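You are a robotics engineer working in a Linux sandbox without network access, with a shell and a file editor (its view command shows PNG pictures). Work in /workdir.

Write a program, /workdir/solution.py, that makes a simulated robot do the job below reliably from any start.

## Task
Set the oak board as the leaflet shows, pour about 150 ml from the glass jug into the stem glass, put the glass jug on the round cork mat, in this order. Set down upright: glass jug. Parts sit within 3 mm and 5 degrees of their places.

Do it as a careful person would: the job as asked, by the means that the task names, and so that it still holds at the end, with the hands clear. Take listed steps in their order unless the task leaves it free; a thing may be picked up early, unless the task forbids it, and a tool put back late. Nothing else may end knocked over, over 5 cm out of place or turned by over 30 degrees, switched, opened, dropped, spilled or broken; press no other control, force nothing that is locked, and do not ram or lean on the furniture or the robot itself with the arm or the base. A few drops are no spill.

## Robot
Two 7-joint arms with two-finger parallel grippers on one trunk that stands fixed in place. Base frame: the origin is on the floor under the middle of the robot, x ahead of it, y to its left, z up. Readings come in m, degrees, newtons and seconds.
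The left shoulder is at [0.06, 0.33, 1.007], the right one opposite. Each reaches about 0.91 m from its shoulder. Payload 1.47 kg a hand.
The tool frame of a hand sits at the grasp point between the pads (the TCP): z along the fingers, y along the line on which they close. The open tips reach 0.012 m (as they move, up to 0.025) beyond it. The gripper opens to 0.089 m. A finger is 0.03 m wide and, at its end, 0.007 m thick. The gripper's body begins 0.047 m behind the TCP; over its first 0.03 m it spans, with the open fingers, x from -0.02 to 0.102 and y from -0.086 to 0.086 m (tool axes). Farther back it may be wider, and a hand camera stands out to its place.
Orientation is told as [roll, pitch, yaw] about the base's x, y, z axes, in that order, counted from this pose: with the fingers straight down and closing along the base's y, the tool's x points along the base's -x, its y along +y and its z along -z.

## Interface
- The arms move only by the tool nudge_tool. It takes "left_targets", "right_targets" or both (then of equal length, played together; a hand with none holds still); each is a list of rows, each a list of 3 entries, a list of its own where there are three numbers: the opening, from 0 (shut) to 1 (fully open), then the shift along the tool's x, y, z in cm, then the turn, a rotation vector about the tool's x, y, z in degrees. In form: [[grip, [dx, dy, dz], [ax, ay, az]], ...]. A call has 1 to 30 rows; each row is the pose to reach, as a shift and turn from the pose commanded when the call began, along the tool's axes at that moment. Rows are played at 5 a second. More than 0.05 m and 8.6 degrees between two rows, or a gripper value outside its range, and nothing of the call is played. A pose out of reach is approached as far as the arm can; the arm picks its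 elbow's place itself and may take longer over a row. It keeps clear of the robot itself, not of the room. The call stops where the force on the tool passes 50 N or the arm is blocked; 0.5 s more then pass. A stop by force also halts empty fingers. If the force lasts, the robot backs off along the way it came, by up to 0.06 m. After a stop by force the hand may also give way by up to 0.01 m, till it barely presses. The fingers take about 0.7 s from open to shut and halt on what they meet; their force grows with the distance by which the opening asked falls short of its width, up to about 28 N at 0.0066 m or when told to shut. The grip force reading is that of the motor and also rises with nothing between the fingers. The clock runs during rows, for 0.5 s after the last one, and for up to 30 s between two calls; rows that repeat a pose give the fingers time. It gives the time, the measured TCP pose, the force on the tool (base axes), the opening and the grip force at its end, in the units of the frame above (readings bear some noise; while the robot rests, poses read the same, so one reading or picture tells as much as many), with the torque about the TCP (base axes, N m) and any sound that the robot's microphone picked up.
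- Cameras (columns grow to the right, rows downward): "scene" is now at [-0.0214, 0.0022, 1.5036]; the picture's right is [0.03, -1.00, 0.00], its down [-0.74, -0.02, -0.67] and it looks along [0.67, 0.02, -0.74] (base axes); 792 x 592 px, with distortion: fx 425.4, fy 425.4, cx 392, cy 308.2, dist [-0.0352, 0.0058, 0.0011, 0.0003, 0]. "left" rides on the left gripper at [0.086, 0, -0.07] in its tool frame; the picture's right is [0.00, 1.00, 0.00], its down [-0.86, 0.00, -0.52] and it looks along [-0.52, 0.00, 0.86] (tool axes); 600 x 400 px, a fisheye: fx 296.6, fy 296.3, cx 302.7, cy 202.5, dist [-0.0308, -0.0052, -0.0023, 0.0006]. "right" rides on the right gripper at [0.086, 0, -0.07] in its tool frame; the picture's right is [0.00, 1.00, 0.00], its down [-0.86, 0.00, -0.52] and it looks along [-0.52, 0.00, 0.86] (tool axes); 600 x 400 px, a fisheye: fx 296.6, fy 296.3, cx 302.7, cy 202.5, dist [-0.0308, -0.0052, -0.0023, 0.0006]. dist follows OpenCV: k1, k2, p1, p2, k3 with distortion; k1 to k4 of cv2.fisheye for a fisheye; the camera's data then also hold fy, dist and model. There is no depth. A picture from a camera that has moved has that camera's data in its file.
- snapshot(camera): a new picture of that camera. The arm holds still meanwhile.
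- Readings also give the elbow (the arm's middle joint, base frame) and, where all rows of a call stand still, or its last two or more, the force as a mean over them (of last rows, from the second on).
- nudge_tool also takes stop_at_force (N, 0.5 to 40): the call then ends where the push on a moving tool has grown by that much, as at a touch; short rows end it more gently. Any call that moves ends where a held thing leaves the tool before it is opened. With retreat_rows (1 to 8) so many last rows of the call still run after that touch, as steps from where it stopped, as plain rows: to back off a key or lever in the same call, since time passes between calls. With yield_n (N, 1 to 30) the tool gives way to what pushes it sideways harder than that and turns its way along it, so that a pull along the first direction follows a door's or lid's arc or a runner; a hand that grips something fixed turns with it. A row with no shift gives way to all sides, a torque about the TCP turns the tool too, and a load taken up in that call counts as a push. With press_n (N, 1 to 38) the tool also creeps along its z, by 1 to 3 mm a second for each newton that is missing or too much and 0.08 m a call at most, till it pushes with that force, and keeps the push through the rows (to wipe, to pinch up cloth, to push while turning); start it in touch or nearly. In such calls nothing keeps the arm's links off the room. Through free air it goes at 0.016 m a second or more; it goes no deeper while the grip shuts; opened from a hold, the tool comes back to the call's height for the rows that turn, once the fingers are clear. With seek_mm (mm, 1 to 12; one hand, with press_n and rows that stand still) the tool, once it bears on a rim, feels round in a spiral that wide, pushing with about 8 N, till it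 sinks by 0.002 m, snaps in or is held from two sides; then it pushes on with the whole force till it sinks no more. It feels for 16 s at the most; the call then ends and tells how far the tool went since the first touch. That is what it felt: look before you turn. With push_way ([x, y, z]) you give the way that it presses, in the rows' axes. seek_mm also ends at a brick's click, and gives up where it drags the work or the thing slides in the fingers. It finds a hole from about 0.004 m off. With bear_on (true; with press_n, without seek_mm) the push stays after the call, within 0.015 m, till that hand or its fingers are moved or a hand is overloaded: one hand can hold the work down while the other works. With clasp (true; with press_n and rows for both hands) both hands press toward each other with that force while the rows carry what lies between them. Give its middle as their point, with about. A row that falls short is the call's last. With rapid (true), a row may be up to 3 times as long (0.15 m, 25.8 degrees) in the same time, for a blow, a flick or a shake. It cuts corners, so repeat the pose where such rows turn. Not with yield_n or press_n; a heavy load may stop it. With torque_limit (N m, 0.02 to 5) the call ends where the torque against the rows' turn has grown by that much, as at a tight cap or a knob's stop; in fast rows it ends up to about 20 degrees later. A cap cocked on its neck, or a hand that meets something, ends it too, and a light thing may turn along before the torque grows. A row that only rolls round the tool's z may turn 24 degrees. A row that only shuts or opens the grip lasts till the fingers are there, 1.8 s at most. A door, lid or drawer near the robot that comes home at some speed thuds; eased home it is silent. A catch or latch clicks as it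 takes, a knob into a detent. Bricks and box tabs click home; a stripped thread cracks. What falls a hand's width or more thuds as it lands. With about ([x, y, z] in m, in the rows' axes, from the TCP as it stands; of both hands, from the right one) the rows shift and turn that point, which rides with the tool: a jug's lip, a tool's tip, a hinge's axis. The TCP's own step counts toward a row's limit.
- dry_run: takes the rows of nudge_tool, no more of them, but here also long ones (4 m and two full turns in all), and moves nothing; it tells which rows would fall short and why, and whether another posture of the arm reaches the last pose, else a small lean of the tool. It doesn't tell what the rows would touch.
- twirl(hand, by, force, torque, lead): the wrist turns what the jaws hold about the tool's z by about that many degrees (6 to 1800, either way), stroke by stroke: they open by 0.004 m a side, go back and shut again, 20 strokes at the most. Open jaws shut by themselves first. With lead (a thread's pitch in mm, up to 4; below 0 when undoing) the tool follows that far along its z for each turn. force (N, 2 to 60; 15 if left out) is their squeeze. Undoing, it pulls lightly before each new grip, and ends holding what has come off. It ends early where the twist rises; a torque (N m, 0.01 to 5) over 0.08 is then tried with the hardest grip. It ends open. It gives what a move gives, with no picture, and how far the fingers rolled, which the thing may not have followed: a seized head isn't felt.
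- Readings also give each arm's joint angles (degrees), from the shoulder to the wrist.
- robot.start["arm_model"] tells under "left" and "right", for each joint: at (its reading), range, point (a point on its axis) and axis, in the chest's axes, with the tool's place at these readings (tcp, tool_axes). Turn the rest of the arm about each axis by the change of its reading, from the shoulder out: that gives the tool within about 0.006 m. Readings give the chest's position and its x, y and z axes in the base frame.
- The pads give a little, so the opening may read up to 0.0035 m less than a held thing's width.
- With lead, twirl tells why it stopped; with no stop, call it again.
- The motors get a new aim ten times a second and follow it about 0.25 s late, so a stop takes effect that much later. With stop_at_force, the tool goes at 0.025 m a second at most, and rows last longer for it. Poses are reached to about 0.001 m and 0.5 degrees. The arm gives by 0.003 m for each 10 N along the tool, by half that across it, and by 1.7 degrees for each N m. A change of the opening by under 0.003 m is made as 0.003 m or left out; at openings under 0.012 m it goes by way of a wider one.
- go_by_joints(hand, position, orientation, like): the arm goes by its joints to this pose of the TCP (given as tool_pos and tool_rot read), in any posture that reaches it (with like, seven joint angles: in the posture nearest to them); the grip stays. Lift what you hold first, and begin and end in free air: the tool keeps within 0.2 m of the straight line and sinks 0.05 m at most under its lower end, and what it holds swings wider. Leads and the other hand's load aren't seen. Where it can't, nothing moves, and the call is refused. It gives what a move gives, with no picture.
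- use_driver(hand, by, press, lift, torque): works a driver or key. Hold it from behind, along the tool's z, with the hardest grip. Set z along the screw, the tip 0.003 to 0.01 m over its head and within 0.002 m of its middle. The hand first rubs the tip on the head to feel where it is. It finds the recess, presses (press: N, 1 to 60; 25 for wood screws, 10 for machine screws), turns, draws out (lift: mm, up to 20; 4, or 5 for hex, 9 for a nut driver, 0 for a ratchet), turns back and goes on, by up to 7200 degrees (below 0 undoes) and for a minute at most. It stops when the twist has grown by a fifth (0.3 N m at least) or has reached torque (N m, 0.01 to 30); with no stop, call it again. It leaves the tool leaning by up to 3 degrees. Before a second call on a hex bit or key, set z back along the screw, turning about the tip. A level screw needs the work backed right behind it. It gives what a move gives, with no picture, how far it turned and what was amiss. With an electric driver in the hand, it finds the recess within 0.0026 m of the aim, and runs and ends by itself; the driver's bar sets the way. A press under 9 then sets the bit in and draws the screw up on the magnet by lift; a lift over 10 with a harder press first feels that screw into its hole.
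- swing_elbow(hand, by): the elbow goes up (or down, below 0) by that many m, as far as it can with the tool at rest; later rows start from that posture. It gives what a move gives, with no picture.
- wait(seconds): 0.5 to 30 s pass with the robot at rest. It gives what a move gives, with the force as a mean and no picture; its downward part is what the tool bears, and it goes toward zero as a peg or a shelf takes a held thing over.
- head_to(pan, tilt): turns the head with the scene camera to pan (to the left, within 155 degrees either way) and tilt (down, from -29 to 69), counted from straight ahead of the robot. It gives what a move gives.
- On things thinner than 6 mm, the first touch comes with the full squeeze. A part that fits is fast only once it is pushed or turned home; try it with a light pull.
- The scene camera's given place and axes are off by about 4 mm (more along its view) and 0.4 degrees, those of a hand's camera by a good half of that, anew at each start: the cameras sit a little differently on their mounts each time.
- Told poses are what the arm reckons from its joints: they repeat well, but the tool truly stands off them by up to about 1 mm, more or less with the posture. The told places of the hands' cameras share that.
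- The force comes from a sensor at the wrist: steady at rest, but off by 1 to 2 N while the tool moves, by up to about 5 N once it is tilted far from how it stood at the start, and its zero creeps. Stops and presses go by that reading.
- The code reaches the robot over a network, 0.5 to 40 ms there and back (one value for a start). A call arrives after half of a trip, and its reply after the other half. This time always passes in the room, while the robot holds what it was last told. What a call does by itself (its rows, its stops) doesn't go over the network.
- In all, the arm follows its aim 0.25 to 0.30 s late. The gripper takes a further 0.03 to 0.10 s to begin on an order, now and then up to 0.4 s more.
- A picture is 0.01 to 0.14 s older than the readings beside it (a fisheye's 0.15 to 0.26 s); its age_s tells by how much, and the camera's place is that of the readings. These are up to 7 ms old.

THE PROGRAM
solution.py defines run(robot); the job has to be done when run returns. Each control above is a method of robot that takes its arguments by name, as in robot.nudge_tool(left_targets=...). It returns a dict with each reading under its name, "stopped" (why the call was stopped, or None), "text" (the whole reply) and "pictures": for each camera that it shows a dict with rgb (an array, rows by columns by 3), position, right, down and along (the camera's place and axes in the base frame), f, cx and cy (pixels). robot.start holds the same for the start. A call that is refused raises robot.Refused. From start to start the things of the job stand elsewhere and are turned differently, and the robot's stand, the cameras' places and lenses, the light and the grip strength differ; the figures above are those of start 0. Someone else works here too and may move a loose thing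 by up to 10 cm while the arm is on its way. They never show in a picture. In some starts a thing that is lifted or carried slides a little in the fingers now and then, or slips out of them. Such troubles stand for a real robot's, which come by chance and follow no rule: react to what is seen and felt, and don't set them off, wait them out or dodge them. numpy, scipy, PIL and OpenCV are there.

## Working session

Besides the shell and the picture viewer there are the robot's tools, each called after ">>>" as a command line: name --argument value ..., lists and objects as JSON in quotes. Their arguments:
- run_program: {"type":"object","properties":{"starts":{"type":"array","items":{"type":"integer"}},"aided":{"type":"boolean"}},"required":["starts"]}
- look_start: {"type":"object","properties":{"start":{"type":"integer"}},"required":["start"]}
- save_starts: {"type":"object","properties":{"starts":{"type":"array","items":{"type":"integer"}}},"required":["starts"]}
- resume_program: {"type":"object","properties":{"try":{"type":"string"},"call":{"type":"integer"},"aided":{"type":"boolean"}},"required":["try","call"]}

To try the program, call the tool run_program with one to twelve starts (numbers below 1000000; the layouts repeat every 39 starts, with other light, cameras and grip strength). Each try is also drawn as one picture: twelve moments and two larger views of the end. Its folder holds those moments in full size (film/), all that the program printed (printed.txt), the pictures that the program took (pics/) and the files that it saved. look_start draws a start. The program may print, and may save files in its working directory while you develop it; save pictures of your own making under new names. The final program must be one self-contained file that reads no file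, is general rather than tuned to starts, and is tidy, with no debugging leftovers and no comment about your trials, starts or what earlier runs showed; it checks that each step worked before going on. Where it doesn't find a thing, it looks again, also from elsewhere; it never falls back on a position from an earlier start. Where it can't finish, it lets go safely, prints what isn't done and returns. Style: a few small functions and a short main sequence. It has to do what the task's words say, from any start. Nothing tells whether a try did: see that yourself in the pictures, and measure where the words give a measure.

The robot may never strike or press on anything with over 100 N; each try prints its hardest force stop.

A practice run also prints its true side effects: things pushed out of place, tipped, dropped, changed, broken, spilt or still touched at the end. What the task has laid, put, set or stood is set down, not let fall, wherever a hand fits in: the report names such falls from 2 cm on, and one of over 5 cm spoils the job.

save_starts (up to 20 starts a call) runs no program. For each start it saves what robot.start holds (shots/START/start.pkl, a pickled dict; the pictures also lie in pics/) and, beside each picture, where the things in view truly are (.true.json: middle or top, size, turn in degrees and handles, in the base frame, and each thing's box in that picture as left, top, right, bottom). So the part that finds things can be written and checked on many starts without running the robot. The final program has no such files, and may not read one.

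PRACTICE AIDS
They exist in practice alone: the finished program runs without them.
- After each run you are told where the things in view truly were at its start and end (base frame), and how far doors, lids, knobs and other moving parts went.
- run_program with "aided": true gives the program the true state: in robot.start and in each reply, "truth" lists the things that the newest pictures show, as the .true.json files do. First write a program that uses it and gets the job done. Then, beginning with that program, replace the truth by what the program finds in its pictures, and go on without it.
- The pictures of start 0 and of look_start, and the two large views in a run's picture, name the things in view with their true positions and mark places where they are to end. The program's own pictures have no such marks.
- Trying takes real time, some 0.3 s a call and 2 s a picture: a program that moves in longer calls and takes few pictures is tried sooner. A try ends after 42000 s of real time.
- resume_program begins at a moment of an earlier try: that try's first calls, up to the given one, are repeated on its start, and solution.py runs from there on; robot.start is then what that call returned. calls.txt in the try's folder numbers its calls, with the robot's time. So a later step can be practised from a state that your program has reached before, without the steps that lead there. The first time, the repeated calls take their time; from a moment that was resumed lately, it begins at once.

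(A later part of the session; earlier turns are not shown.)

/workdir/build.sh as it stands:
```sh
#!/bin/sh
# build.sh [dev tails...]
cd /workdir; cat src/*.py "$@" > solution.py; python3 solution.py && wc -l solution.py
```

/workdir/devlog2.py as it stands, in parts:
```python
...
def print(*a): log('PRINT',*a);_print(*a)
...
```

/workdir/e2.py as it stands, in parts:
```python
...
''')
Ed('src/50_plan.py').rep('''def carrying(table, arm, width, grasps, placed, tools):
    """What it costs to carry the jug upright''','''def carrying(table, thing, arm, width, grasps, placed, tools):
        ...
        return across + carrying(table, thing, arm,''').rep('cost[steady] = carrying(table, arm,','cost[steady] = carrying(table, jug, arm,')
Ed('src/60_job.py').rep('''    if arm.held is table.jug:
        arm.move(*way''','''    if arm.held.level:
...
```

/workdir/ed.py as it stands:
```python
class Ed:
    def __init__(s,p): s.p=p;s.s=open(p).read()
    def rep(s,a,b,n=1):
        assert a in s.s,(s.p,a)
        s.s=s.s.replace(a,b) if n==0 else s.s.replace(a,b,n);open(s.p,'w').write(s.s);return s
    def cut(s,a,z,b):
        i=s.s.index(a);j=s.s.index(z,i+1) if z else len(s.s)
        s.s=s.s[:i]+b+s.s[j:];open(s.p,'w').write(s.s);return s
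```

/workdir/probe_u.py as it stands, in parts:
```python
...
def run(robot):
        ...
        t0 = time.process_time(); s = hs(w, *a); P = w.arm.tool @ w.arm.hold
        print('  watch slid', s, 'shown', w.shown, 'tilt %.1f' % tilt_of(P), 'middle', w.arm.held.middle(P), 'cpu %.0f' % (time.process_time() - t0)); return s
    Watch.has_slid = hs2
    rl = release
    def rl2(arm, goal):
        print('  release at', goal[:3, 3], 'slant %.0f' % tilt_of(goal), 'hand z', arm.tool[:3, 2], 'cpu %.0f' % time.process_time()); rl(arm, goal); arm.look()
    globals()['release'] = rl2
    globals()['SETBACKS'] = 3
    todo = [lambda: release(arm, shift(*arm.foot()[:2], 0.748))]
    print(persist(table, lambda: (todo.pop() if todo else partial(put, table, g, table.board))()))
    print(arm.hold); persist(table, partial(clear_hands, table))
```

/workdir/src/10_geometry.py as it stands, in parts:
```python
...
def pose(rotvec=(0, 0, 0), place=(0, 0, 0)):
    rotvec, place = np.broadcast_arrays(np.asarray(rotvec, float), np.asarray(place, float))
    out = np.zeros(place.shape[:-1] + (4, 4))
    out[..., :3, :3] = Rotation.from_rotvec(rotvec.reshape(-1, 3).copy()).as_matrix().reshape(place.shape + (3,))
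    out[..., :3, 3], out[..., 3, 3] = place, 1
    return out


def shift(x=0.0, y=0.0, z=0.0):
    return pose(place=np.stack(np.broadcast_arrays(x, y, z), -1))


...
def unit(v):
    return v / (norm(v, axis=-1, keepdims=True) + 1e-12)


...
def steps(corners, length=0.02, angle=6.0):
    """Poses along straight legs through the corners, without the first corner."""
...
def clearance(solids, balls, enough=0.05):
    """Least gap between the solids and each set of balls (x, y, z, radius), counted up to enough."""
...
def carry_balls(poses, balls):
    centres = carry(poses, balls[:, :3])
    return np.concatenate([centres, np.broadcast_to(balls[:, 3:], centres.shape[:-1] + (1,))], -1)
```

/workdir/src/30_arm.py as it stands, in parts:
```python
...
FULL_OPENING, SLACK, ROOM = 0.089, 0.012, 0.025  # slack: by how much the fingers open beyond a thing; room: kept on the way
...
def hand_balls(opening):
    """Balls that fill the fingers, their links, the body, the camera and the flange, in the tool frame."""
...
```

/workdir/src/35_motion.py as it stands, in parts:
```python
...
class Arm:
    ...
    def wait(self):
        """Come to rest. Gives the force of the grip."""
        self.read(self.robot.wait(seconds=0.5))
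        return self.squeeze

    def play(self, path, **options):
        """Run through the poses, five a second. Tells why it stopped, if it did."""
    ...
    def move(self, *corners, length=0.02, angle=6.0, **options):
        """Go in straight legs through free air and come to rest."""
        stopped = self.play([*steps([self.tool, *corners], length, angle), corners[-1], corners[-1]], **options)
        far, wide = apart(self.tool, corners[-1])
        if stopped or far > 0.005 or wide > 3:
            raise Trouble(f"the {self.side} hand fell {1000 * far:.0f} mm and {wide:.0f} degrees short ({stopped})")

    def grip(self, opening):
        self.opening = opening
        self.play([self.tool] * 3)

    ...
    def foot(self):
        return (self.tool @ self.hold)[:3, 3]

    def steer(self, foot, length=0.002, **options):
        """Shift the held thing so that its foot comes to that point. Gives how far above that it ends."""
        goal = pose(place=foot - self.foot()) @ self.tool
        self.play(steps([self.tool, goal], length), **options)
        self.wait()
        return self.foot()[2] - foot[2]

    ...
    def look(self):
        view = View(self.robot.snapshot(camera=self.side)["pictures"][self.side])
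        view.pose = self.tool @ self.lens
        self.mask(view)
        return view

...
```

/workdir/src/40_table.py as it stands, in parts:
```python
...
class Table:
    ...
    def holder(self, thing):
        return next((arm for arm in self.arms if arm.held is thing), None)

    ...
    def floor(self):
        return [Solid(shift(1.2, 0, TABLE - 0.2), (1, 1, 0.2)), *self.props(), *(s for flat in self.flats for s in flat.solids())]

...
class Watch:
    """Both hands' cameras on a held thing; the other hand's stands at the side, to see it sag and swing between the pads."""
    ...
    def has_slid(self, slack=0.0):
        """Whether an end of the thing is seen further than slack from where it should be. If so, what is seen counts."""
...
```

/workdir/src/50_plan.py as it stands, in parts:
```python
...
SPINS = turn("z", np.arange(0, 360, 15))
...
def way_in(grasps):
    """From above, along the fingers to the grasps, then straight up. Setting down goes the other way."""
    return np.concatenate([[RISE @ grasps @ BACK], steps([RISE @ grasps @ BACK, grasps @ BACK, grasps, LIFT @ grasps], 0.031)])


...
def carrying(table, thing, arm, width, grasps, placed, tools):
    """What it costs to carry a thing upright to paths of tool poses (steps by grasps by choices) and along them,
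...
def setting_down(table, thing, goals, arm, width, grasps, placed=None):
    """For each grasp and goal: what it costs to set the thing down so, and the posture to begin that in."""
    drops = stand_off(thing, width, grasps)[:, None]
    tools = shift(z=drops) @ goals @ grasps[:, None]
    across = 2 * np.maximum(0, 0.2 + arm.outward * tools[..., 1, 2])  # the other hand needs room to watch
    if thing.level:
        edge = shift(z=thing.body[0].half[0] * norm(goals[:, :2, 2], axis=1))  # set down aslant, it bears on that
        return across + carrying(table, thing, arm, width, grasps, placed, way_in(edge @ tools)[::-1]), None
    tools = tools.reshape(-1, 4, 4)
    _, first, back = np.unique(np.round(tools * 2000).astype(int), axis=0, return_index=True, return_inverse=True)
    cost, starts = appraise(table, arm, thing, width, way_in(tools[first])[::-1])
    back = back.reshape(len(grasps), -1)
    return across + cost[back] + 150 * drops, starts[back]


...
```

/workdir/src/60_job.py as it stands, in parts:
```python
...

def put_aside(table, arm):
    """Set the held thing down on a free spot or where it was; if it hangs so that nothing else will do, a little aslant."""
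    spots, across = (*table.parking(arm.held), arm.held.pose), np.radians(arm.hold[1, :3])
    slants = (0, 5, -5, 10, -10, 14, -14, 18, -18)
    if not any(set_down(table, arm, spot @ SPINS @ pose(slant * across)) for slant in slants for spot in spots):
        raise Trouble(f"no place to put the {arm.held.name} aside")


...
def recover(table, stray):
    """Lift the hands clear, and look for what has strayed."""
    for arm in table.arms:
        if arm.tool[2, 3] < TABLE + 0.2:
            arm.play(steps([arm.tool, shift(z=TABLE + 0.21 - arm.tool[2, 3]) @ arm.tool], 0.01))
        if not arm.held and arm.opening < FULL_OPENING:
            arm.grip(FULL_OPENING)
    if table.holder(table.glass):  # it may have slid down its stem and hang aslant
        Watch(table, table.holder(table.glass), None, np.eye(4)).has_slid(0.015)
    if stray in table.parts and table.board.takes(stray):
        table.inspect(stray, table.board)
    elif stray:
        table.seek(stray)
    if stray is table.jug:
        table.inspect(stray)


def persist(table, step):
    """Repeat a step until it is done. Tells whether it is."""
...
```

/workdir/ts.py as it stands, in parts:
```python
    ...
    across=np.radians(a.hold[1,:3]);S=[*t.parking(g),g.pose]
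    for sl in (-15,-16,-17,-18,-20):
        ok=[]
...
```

>>> resume_program --try "074_start502" --call 744 --aided true

```text
start 502: the program ran to its end; ended at 1599 s after 261 calls; force stops 0; side effects: none; picture: runs/080_start502/film.png
truly, at the start (base frame, m): oak board middle [0.664, 0.004, 0.752], turned -86.0 degrees; stem glass middle [0.567, 0.418, 0.833], turned 81.0 degrees; jar of sesame seeds middle [0.687, -0.407, 0.79], turned -42.0 degrees; jar of hemp seeds middle [0.471, -0.38, 0.79], turned 115.0 degrees; jar of chia seeds middle [0.641, -0.232, 0.79], turned -100.0 degrees; covered dish of goji berries middle [0.562, -0.313, 0.77], turned -101.0 degrees; garnish strawberry middle [0.535, -0.174, 0.757], turned 142.0 degrees; wooden seed scoop middle [0.492, -0.274, 0.762], turned 82.0 degrees; red paper straw middle [0.716, 0.333, 0.759], turned 171.0 degrees; green paper straw middle [0.677, 0.34, 0.759], turned 171.0 degrees; glass jug middle [0.546, 0.285, 0.808], turned 171.0 degrees; round cork mat top [0.465, -0.003, 0.748], turned -88.0 degrees
truly, at the end (base frame, m): oak board middle [0.664, 0.004, 0.752], turned -86.0 degrees; stem glass middle [0.609, 0.414, 0.78], turned 27.0 degrees; jar of sesame seeds middle [0.703, 0.007, 0.792], turned 6.0 degrees; jar of hemp seeds middle [0.709, -0.055, 0.792], turned 30.0 degrees; jar of chia seeds middle [0.712, -0.117, 0.792], turned -125.0 degrees; covered dish of goji berries middle [0.637, -0.111, 0.772], turned 126.0 degrees; garnish strawberry middle [0.629, -0.048, 0.763], turned 126.0 degrees; wooden seed scoop middle [0.626, 0.005, 0.796], turned -86.0 degrees; red paper straw middle [0.716, 0.333, 0.759], turned 171.0 degrees; green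 paper straw middle [0.677, 0.34, 0.759], turned 171.0 degrees; glass jug middle [0.546, 0.285, 0.808], turned 171.0 degrees; round cork mat top [0.465, -0.003, 0.748], turned -88.0 degrees; dark grey board middle [0.617, 0.349, 0.749], turned 81.0 degrees; dark grey board middle [0.577, -0.313, 0.749], turned -97.0 degrees
  release at [0.603 0.422 0.748] slant 0 hand z [ 0.004 -0.94  -0.342] cpu 0
Trouble: the glass does not go down
  truth [([0.605, 0.407, 0.969], 35)]
  watch slid True shown True tilt 34.6 middle [0.605 0.408 0.969] cpu 1
  truth [([0.582, 0.398, 0.94], 18)]
  truth [([0.582, 0.397, 0.904], 18)]
  truth [([0.582, 0.397, 0.869], 18)]
  release at [0.582 0.425 0.748] slant 18 hand z [ 0.    -0.998 -0.059] cpu 20
  truth [([0.609, 0.414, 0.78], 86)]
Trouble: the glass is no longer where it was
Trouble: the glass does not show in close views
False
[[-0.252 -0.004  0.968 -0.054]
 [ 0.001 -1.    -0.004  0.001]
 [ 0.968  0.     0.252 -0.001]
 [ 0.     0.     0.     1.   ]]
```

```bash
cd /workdir && ls runs/080_start502/ runs/080_start502/film; sed -n '745,800p' runs/080_start502/calls.txt | tr '\n' ';' | cut -c1-1500
```

```text
runs/080_start502/:
calls.txt
film
film.png
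pics
printed.txt
solution.py

runs/080_start502/film:
00_1193s.png
01_1261s.png
02_1321s.png
03_1391s.png
04_1401s.png
05_1450s.png
06_1466s.png
07_1498s.png
08_1533s.png
09_1550s.png
10_1599s.png
11_1599s.png
745 1195.6 s wait;746 1196.7 s wait;747 1200.8 s nudge_tool;748 1201.8 s wait;749 1203.0 s nudge_tool;750 1204.1 s wait;751 1207.4 s nudge_tool;752 1210.3 s go_by_joints;753 1212.6 s go_by_joints;754 1213.7 s wait;755 1213.7 s snapshot;756 1213.8 s snapshot;757 1213.8 s snapshot;758 1233.4 s go_by_joints;759 1236.4 s go_by_joints;760 1237.4 s wait;761 1243.8 s nudge_tool;762 1245.1 s nudge_tool;763 1246.2 s wait;764 1246.2 s snapshot;765 1248.6 s nudge_tool;766 1249.6 s wait;767 1249.7 s snapshot;768 1252.0 s nudge_tool;769 1253.1 s wait;770 1253.1 s snapshot;771 1254.3 s nudge_tool;772 1255.3 s wait;773 1261.4 s nudge_tool;774 1262.5 s wait;775 1263.7 s nudge_tool;776 1264.7 s wait;777 1266.0 s nudge_tool;778 1267.8 s nudge_tool;779 1268.8 s wait;780 1269.9 s wait;781 1270.9 s wait;782 1272.0 s wait;783 1273.3 s nudge_tool;784 1275.9 s nudge_tool;785 1277.6 s nudge_tool;786 1279.4 s nudge_tool;787 1279.4 s snapshot;788 1281.5 s go_by_joints;789 1283.1 s go_by_joints;790 1284.1 s wait;791 1284.1 s snapshot;792 1286.9 s go_by_joints;793 1288.4 s go_by_joints;794 1289.4 s wait;795 1289.5 s snapshot;796 1292.0 s go_by_joints;797 1293.0 s wait;798 1293.1 s snapshot;799 1295.3 s go_by_joints;800 1296.3 s wait;
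```

View /workdir/runs/080_start502/film.png

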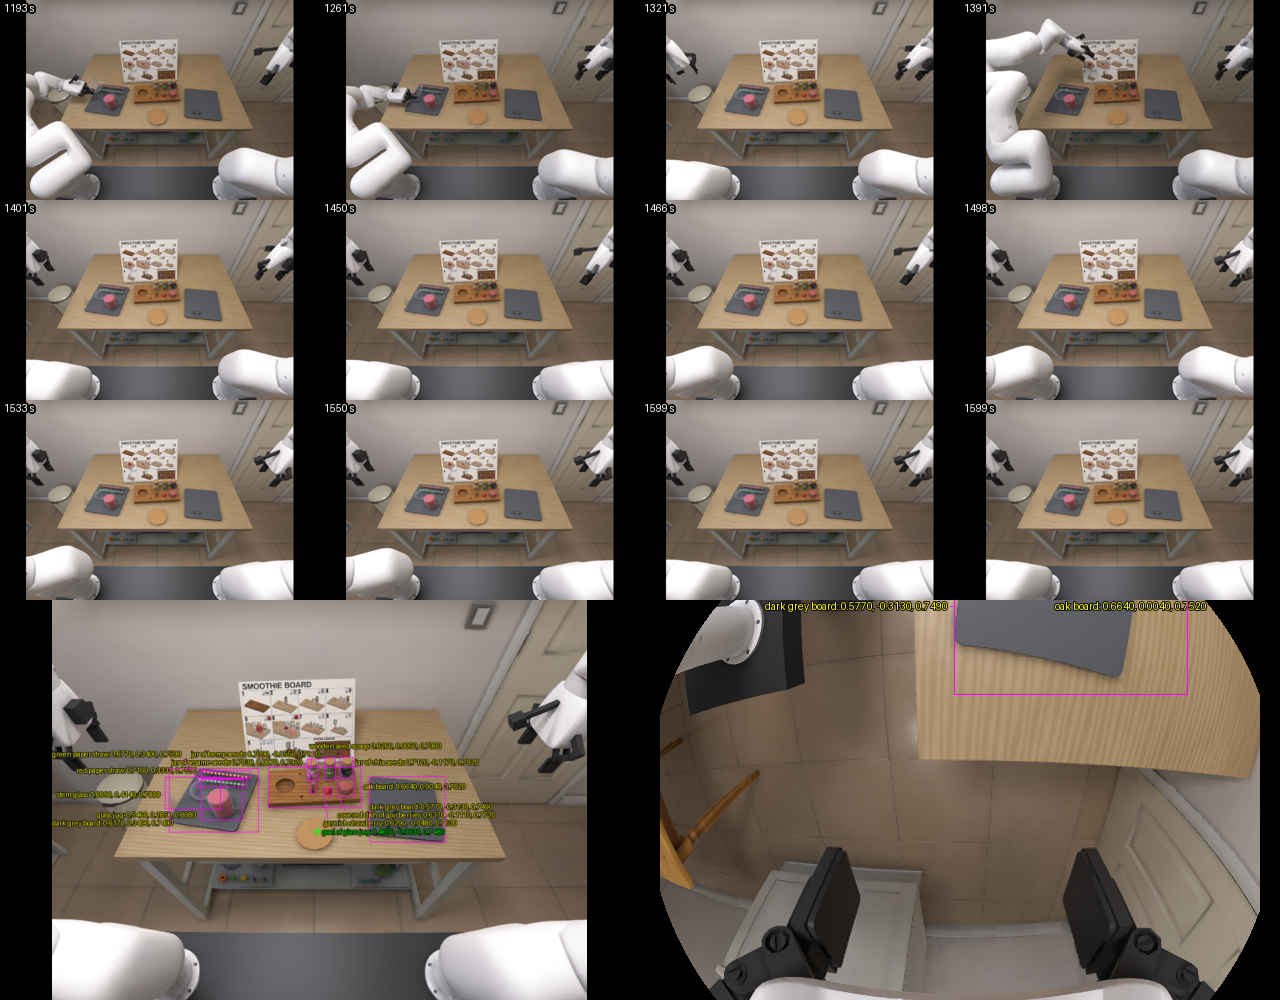

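```bash
cd /workdir && python3 - <<'E'
from ed import Ed
Ed('probe_u.py').rep("    todo = [","""    def say(w):
        arm.wait(); r = robot.wait(seconds=0.5); print(w, 'tcp', arm.tool[:3, 3], 'F', r['left_force'], 'T', r['left_ft_torque'], 'w', arm.width); last['g'] = 0; arm.look()
    def lg(arm, placed):
        say('bears')
        for f in (8, 14):
            arm.play([arm.tool] * 10, press_n=f, push_way=list(-arm.tool[2, :3])); say('press %d' % f)
        back = pose(place=-0.01 * unit(arm.tool[:3, 2] * (1, 1, 0)))
        arm.play(steps([arm.tool, back @ arm.tool], 0.001), press_n=14, push_way=list(-arm.tool[2, :3])); say('drag')
        arm.held, width = None, arm.width
        arm.grip(width + 0.005); say('open 5')
        arm.steer(np.r_[arm.foot()[:2], placed[2, 3]], stop_at_force=3); say('down')
        arm.grip(width + SLACK); say('slack')
        for _ in range(3):
            arm.move(arm.tool @ shift(z=-0.02), length=0.008); say('back')
        raise SystemExit
    globals()['let_go'] = lg
    todo = [""").rep("    print(persist(","    try: print(persist(").rep("    print(arm.hold); persist(table, partial(clear_hands, table))\n","    except SystemExit: pass\n")
E
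./build.sh probe_u.py
```

```text
1750 solution.py
```

>>> resume_program --try "074_start502" --call 744 --aided true

```text
start 502: the program ran to its end; ended at 1309 s after 72 calls; force stops 0; side effects: none; picture: runs/081_start502/film.png
truly, at the start (base frame, m): oak board middle [0.664, 0.004, 0.752], turned -86.0 degrees; stem glass middle [0.567, 0.418, 0.833], turned 81.0 degrees; jar of sesame seeds middle [0.687, -0.407, 0.79], turned -42.0 degrees; jar of hemp seeds middle [0.471, -0.38, 0.79], turned 115.0 degrees; jar of chia seeds middle [0.641, -0.232, 0.79], turned -100.0 degrees; covered dish of goji berries middle [0.562, -0.313, 0.77], turned -101.0 degrees; garnish strawberry middle [0.535, -0.174, 0.757], turned 142.0 degrees; wooden seed scoop middle [0.492, -0.274, 0.762], turned 82.0 degrees; red paper straw middle [0.716, 0.333, 0.759], turned 171.0 degrees; green paper straw middle [0.677, 0.34, 0.759], turned 171.0 degrees; glass jug middle [0.546, 0.285, 0.808], turned 171.0 degrees; round cork mat top [0.465, -0.003, 0.748], turned -88.0 degrees
truly, at the end (base frame, m): oak board middle [0.664, 0.004, 0.752], turned -86.0 degrees; stem glass middle [0.584, 0.417, 0.833], turned 77.0 degrees; jar of sesame seeds middle [0.703, 0.007, 0.792], turned 6.0 degrees; jar of hemp seeds middle [0.709, -0.055, 0.792], turned 30.0 degrees; jar of chia seeds middle [0.712, -0.117, 0.792], turned -125.0 degrees; covered dish of goji berries middle [0.637, -0.111, 0.772], turned 126.0 degrees; garnish strawberry middle [0.629, -0.048, 0.763], turned 126.0 degrees; wooden seed scoop middle [0.626, 0.005, 0.796], turned -86.0 degrees; red paper straw middle [0.717, 0.333, 0.759], turned 171.0 degrees; green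 paper straw middle [0.677, 0.34, 0.759], turned 171.0 degrees; glass jug middle [0.546, 0.285, 0.808], turned 171.0 degrees; round cork mat top [0.465, -0.003, 0.748], turned -88.0 degrees; dark grey board middle [0.617, 0.349, 0.749], turned 81.0 degrees; dark grey board middle [0.577, -0.313, 0.749], turned -97.0 degrees
  release at [0.603 0.422 0.748] slant 0 hand z [ 0.004 -0.94  -0.342] cpu 1
Trouble: the glass does not go down
  truth [([0.605, 0.408, 0.969], 35)]
  truth [([0.605, 0.407, 0.969], 35)]
  watch slid True shown True tilt 34.6 middle [0.604 0.408 0.969] cpu 1
  truth [([0.583, 0.398, 0.94], 18)]
  truth [([0.582, 0.399, 0.904], 18)]
  truth [([0.582, 0.398, 0.869], 18)]
  release at [0.582 0.425 0.748] slant 18 hand z [-0.001 -0.998 -0.062] cpu 24
bears tcp [0.582 0.423 0.812] F [-1.1, -5.6, 1.5] T [0.23, -0.03, 0.17] w 0.0099
  truth [([0.582, 0.399, 0.839], 18)]
press 8 tcp [0.583 0.423 0.812] F [-2.6, -5.5, 7.2] T [0.06, 0.11, 0.11] w 0.0099
  truth [([0.582, 0.399, 0.839], 18)]
press 14 tcp [0.583 0.423 0.812] F [-3.5, -4.3, 12.9] T [-0.11, 0.17, 0.12] w 0.0099
  truth [([0.583, 0.4, 0.839], 17)]
drag tcp [0.584 0.429 0.811] F [-0.9, -9.1, 12.4] T [-0.4, -0.01, 0.23] w 0.0099
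  truth [([0.583, 0.406, 0.839], 16)]
open 5 tcp [0.584 0.429 0.811] F [-1.4, -5.5, -0.2] T [0.24, -0.03, 0.19] w 0.0144
  truth [([0.584, 0.411, 0.838], 2)]
down tcp [0.583 0.433 0.796] F [-1.5, -5.6, 1.2] T [0.23, -0.04, 0.22] w 0.0144
  truth [([0.584, 0.417, 0.833], 0)]
slack tcp [0.583 0.433 0.796] F [-1.5, -5.5, 1.4] T [0.27, -0.04, 0.22] w 0.0216
  truth [([0.584, 0.417, 0.833], 0)]
back tcp [0.583 0.453 0.797] F [-1.3, -5.8, 1.3] T [0.26, -0.04, 0.18] w 0.0216
  truth [([0.584, 0.417, 0.833], 0)]
back tcp [0.583 0.473 0.798] F [-1.5, -5.7, 1.2] T [0.23, -0.04, 0.22] w 0.0216
  truth [([0.584, 0.417, 0.833], 0)]
back tcp [0.583 0.493 0.8  ] F [-1.3, -5.6, 1.3] T [0.25, -0.05, 0.19] w 0.0216
  truth [([0.584, 0.417, 0.833], 0)]
```

```bash
cd /workdir && python3 - <<'E'
from ed import Ed
Ed('src/50_plan.py').rep('''        edge = shift(z=thing.body[0].half[0] * norm(goals[:, :2, 2], axis=1))  # set down aslant, it bears on that
        return across + carrying(table, thing, arm, width, grasps, placed, way_in(edge @ tools)[::-1]), None
''','''        higher = shift(z=0.06 * norm(goals[:, :2, 2], axis=1))  # set down aslant, it bears on the edge of its foot
        return across + carrying(table, thing, arm, width, grasps, placed, way_in(higher @ tools)[::-1]), None
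''')
Ed('src/60_job.py').rep('''    if table.holder(table.glass):  # it may have slid down its stem and hang aslant
        Watch(table, table.holder(table.glass), None, np.eye(4)).has_slid(0.015)
''','''    check_glass(table)
''').rep("slants = (0, 5, -5, 10, -10, 14, -14, 18, -18)","slants = (0, 5, -5, 10, -10, 13, -13, 15, -15)").rep('''def put_aside(table, arm):
    """Set the held thing down on a free spot or where it was; if it hangs so that nothing else will do, a little aslant."""
''','''def check_glass(table):
    """If the glass is held, see from the side whether it has slid down its stem and hangs aslant."""
    arm = table.holder(table.glass)
    if arm:
        Watch(table, arm, None, np.eye(4)).has_slid(0.008)


def put_aside(table, arm):
    """Set the held thing down on a free spot or where it was; if it hangs so that nothing else will do, a little aslant."""
    check_glass(table)
''')
Ed('probe_u.py').cut("    def say(w)","    todo = [","""    tk = take
    def tk2(table, thing, plan):
        tk(table, thing, plan); print('  taken by', plan.arm.side); hold = plan.arm.hold
        for _ in range(4):
            w = Watch(table, plan.arm, None, np.eye(4)); w.has_slid(1e-6); plan.arm.hold = hold
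    globals()['take'] = tk2
""")
E
./build.sh probe_u.py
```

```text
1747 solution.py
```

>>> resume_program --try "074_start502" --call 744 --aided true

```text
start 502: the program ran to its end; ended at 1252 s after 29 calls; force stops 0; side effects: serve glass is still touched; picture: runs/082_start502/film.png
truly, at the start (base frame, m): oak board middle [0.664, 0.004, 0.752], turned -86.0 degrees; stem glass middle [0.567, 0.418, 0.833], turned 81.0 degrees; jar of sesame seeds middle [0.687, -0.407, 0.79], turned -42.0 degrees; jar of hemp seeds middle [0.471, -0.38, 0.79], turned 115.0 degrees; jar of chia seeds middle [0.641, -0.232, 0.79], turned -100.0 degrees; covered dish of goji berries middle [0.562, -0.313, 0.77], turned -101.0 degrees; garnish strawberry middle [0.535, -0.174, 0.757], turned 142.0 degrees; wooden seed scoop middle [0.492, -0.274, 0.762], turned 82.0 degrees; red paper straw middle [0.716, 0.333, 0.759], turned 171.0 degrees; green paper straw middle [0.677, 0.34, 0.759], turned 171.0 degrees; glass jug middle [0.546, 0.285, 0.808], turned 171.0 degrees; round cork mat top [0.465, -0.003, 0.748], turned -88.0 degrees
truly, at the end (base frame, m): oak board middle [0.664, 0.004, 0.752], turned -86.0 degrees; stem glass middle [0.605, 0.408, 0.969], turned 81.0 degrees; jar of sesame seeds middle [0.703, 0.007, 0.792], turned 6.0 degrees; jar of hemp seeds middle [0.709, -0.055, 0.792], turned 30.0 degrees; jar of chia seeds middle [0.712, -0.117, 0.792], turned -125.0 degrees; covered dish of goji berries middle [0.637, -0.111, 0.772], turned 126.0 degrees; garnish strawberry middle [0.629, -0.048, 0.763], turned 126.0 degrees; wooden seed scoop middle [0.626, 0.005, 0.796], turned -86.0 degrees; red paper straw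 middle [0.716, 0.333, 0.759], turned 171.0 degrees; green paper straw middle [0.677, 0.34, 0.759], turned 171.0 degrees; glass jug middle [0.546, 0.285, 0.808], turned 171.0 degrees; round cork mat top [0.465, -0.003, 0.748], turned -88.0 degrees; dark grey board middle [0.617, 0.349, 0.749], turned 81.0 degrees
  release at [0.603 0.422 0.748] slant 0 hand z [ 0.004 -0.94  -0.342] cpu 1
Trouble: the glass does not go down
  truth [([0.605, 0.408, 0.969], 35)]
  watch slid True shown True tilt 34.5 middle [0.604 0.408 0.969] cpu 1
  watch slid False shown True tilt 34.5 middle [0.604 0.408 0.969] cpu 1
Trouble: no place to put the glass aside
  watch slid False shown True tilt 34.5 middle [0.604 0.408 0.969] cpu 1
  watch slid False shown True tilt 34.5 middle [0.604 0.408 0.969] cpu 1
Trouble: no place to put the glass aside
False
```

```bash
cd /workdir && python3 - <<'E'
from ed import Ed
Ed('ts.py').cut("    for sl in",None,"""    for sl,up in ((-15,0),(-15,.002),(-15,.004),(-15,.007),(-13,.007),(-16,0)):
        G=shift(z=up)@shift(.582,.425,.748)@SPINS@pose(sl*across)
        c,_=setting_down(t,g,G,a,a.width,inv(a.hold)[None])
        T=shift(z=.002+.06*np.sin(np.radians(-sl)))@G@inv(a.hold);i=np.argmin(T[:,1,2])
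        hb=hand_balls(a.width);hb[:,3]+=.005*(hb[:,3]>.02)
        gaps=np.array([clearance(t.floor(),carry_balls(T[i],b[None])) for b in hb[-7:]])
        print(sl,up,'tcp',T[i,2,3].round(4),'ok',np.isfinite(c).sum(),gaps*1000,flush=True)
""")
E
timeout 500 python3 ts.py | tail -6; grep -n "def gap" -A6 src/35_motion.py | cut -c1-160; grep -n "def balls" -A12 src/30_arm.py | cut -c1-160
```

```text
-15 0 tcp 0.8185 ok 0 [42.139 50.    50.     6.234 24.531 24.958 20.315]
-15 0.002 tcp 0.8205 ok 3 [44.082 50.    50.     8.234 26.531 26.958 22.315]
-15 0.004 tcp 0.8225 ok 4 [46.029 50.    50.    10.234 28.531 28.958 24.315]
-15 0.007 tcp 0.8255 ok 4 [48.954 50.    50.    13.234 31.531 31.958 27.315]
-13 0.007 tcp 0.8235 ok 0 [45.045 50.    50.     7.777 24.594 22.927 16.538]
-16 0 tcp 0.8195 ok 3 [44.064 50.    50.     8.95  27.969 29.443 25.672]
106:    def gap(self, q, solids, hand=None):
107-        balls = self.balls(q, hand)
108-        return np.minimum(clearance(solids, balls), clearance(TRUNK, balls[..., 2:, :]))
109-
110-    def leg_gap(self, a, b, solids):
111-        """The least gap on joint moves from a to b; negative where the tool strays further than the robot lets it."""
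112-        share = np.linspace(0, 1, 28)[:, None, None]
95:    def balls(self, q):
96-        """Balls that fill the upper arm (the first two), the forearm and the wrist."""
97-        _, points, axes = self.forward(q)
98-        shoulder, elbow, wrist = points[..., 1, :], points[..., 3, :], points[..., 5, :]
99-        bend = wrist + axes[..., 4, :] * 0.7 * np.sum((elbow - wrist) * axes[..., 4, :], -1, keepdims=True)
100-        centres = [(shoulder + points[..., 2, :]) / 2, elbow, bend, (2 * bend + wrist) / 3, (bend + 2 * wrist) / 3, wrist]
101-        radii = np.broadcast_to([[0.09], [0.095], [0.07], [0.06], [0.075], [0.075]], q.shape[:-1] + (6, 1))
102-        return np.concatenate([np.stack(centres, -2), radii], -1)
```

```bash
cd /workdir && python3 - <<'E'
from ed import Ed
Ed('src/50_plan.py').rep('''        higher = shift(z=0.06 * norm(goals[:, :2, 2], axis=1))  # set down aslant, it bears on the edge of its foot
''','''        higher = shift(z=0.07 * norm(goals[:, :2, 2], axis=1))  # aslant, it bears sooner, and less room has to do
''')
E
./build.sh probe_u.py
```

```text
1747 solution.py
```

>>> resume_program --try "074_start502" --call 744 --aided true

```text
start 502: the program ran to its end; ended at 1526 s after 225 calls; force stops 0; side effects: none; picture: runs/083_start502/film.png
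truly, at the start (base frame, m): oak board middle [0.664, 0.004, 0.752], turned -86.0 degrees; stem glass middle [0.567, 0.418, 0.833], turned 81.0 degrees; jar of sesame seeds middle [0.687, -0.407, 0.79], turned -42.0 degrees; jar of hemp seeds middle [0.471, -0.38, 0.79], turned 115.0 degrees; jar of chia seeds middle [0.641, -0.232, 0.79], turned -100.0 degrees; covered dish of goji berries middle [0.562, -0.313, 0.77], turned -101.0 degrees; garnish strawberry middle [0.535, -0.174, 0.757], turned 142.0 degrees; wooden seed scoop middle [0.492, -0.274, 0.762], turned 82.0 degrees; red paper straw middle [0.716, 0.333, 0.759], turned 171.0 degrees; green paper straw middle [0.677, 0.34, 0.759], turned 171.0 degrees; glass jug middle [0.546, 0.285, 0.808], turned 171.0 degrees; round cork mat top [0.465, -0.003, 0.748], turned -88.0 degrees
truly, at the end (base frame, m): oak board middle [0.664, 0.004, 0.752], turned -86.0 degrees; stem glass middle [0.657, 0.104, 0.835], turned 153.0 degrees; jar of sesame seeds middle [0.703, 0.007, 0.792], turned 6.0 degrees; jar of hemp seeds middle [0.709, -0.055, 0.792], turned 30.0 degrees; jar of chia seeds middle [0.712, -0.117, 0.792], turned -125.0 degrees; covered dish of goji berries middle [0.637, -0.111, 0.772], turned 126.0 degrees; garnish strawberry middle [0.629, -0.048, 0.763], turned 126.0 degrees; wooden seed scoop middle [0.625, 0.005, 0.796], turned -86.0 degrees; red paper straw middle [0.716, 0.333, 0.759], turned 171.0 degrees; green paper straw middle [0.677, 0.34, 0.759], turned 171.0 degrees; glass jug middle [0.546, 0.285, 0.808], turned 171.0 degrees; round cork mat top [0.465, -0.003, 0.748], turned -88.0 degrees; dark grey board middle [0.617, 0.349, 0.749], turned 81.0 degrees; round cork mat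 middle [0.465, -0.003, 0.744], turned -88.0 degrees; serving leaflet middle [0.893, 0.058, 0.873], turned -86.0 degrees; dark grey board middle [0.577, -0.313, 0.749], turned -97.0 degrees
  release at [0.603 0.422 0.748] slant 0 hand z [ 0.004 -0.94  -0.342] cpu 0
Trouble: the glass does not go down
  truth [([0.605, 0.407, 0.969], 35)]
  watch slid True shown True tilt 34.7 middle [0.604 0.408 0.968] cpu 1
  watch slid False shown True tilt 34.7 middle [0.604 0.408 0.968] cpu 1
  truth [([0.582, 0.403, 0.941], 15)]
  truth [([0.583, 0.404, 0.907], 15)]
  truth [([0.583, 0.403, 0.872], 15)]
  release at [0.582 0.425 0.748] slant 15 hand z [ 0.003 -1.    -0.012] cpu 21
  truth [([0.582, 0.41, 0.833], 0)]
  taken by left
  truth [([0.584, 0.41, 0.953], 0)]
  watch slid True shown True tilt 0.4 middle [0.583 0.41  0.953] cpu 1
  watch slid True shown True tilt 0.4 middle [0.583 0.41  0.953] cpu 1
  watch slid True shown True tilt 0.4 middle [0.583 0.41  0.953] cpu 1
  watch slid True shown True tilt 0.6 middle [0.583 0.409 0.953] cpu 1
  watch slid False shown True tilt 0.1 middle [0.582 0.411 0.955] cpu 1
  truth [([0.559, 0.429, 0.943], 0)]
  truth [([0.559, 0.428, 0.907], 0)]
  truth [([0.559, 0.428, 0.872], 0)]
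  release at [0.559 0.429 0.748] slant 0 hand z [ 0.24  -0.909 -0.342] cpu 31
  truth [([0.559, 0.429, 0.833], 0)]
  taken by left
  truth [([0.559, 0.429, 0.952], 0)]
  watch slid True shown True tilt 0.1 middle [0.559 0.429 0.953] cpu 1
  truth [([0.559, 0.43, 0.952], 0)]
  watch slid True shown True tilt 0.2 middle [0.559 0.43  0.952] cpu 1
  watch slid True shown True tilt 0.3 middle [0.559 0.43  0.952] cpu 1
  watch slid True shown True tilt 0.2 middle [0.559 0.43  0.952] cpu 1
  truth [([0.658, 0.104, 0.941], 0)]
  truth [([0.658, 0.104, 0.905], 0)]
  truth [([0.658, 0.103, 0.87], 0)]
  release at [0.656 0.104 0.75 ] slant 0 hand z [ 0.89   0.306 -0.337] cpu 40
  truth [([0.657, 0.104, 0.835], 0)]
True
```

```bash
cd /workdir && ./build.sh && cp solution.py final_084.py && cp -r src src_bak14 && diff final_074.py solution.py; awk 'length>135' solution.py | wc -l; grep -n "open(\|pickle\|truth" solution.py; timeout 400 python3 t.py 3 22; timeout 150 python3 tg.py 0 5
```

```text
1701 solution.py
740a741
>     swings: the angles by which it may swing between the pads.
747c748
<     leeway, props, squeezes, wobble = (0.004, 0.004, 0.004, 6, 6, 6), (), (FULL_OPENING,), 5
---
>     leeway, props, squeezes, wobble, swings = (0.004, 0.004, 0.004, 6, 6, 6), (), (FULL_OPENING,), 5, (0, -6, 6)
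927c928
<     height, rests, level, plain = 0.17, [(0, 0.085, 1)], True, 0.29
---
>     height, rests, level, plain, swings = 0.17, [(0, 0.085, 1)], True, 0.29, (0, *range(-45, 46, 10))
1232c1233
<         sag, swing = grid((0, -0.006, -0.012, -0.018), (0, -6, 6)) if slack else np.zeros((2, 1))
---
>         sag, swing = grid((0, -0.006, -0.012, -0.018), thing.swings) if slack else np.zeros((2, 1))
1306c1307,1308
<         return across + carrying(table, thing, arm, width, grasps, placed, way_in(tools)[::-1]), None
---
>         higher = shift(z=0.07 * norm(goals[:, :2, 2], axis=1))  # aslant, it bears sooner, and less room has to do
>         return across + carrying(table, thing, arm, width, grasps, placed, way_in(higher @ tools)[::-1]), None
1516a1519,1525
> def check_glass(table):
>     """If the glass is held, see from the side whether it has slid down its stem and hangs aslant."""
>     arm = table.holder(table.glass)
>     if arm:
>         Watch(table, arm, None, np.eye(4)).has_slid(0.008)
> 
> 
1518a1528
>     check_glass(table)
1520c1530,1531
<     if not any(set_down(table, arm, spot @ SPINS @ pose(slant * across)) for slant in (0, 5, -5, 10, -10) for spot in spots):
---
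>     slants = (0, 5, -5, 10, -10, 13, -13, 15, -15)
>     if not any(set_down(table, arm, spot @ SPINS @ pose(slant * across)) for slant in slants for spot in spots):
1632a1644
>     check_glass(table)
0
3 [1054s 160p cpu 125] ses:r1.2 hem:r1.2 chi:r1.3 goj:r1.2 str:r3.8 sco:r1.8 gla:l3.4 red:l3.5 gre:l2.0 jug(62):l2.8* jug:l3.4 
22 [1137s 167p cpu 167] ses:r1.2 hem:r1.2 chi:r1.2 goj:r1.2 str:r3.9 sco:r1.6 gla(51):l3.1* gla:l1.4 red:l2.9 gre:l2.0 jug(62):l3.3* jug:l3.2 
0 [222s 26p cpu 73] ND
5 [202s 26p cpu 74] ND
```

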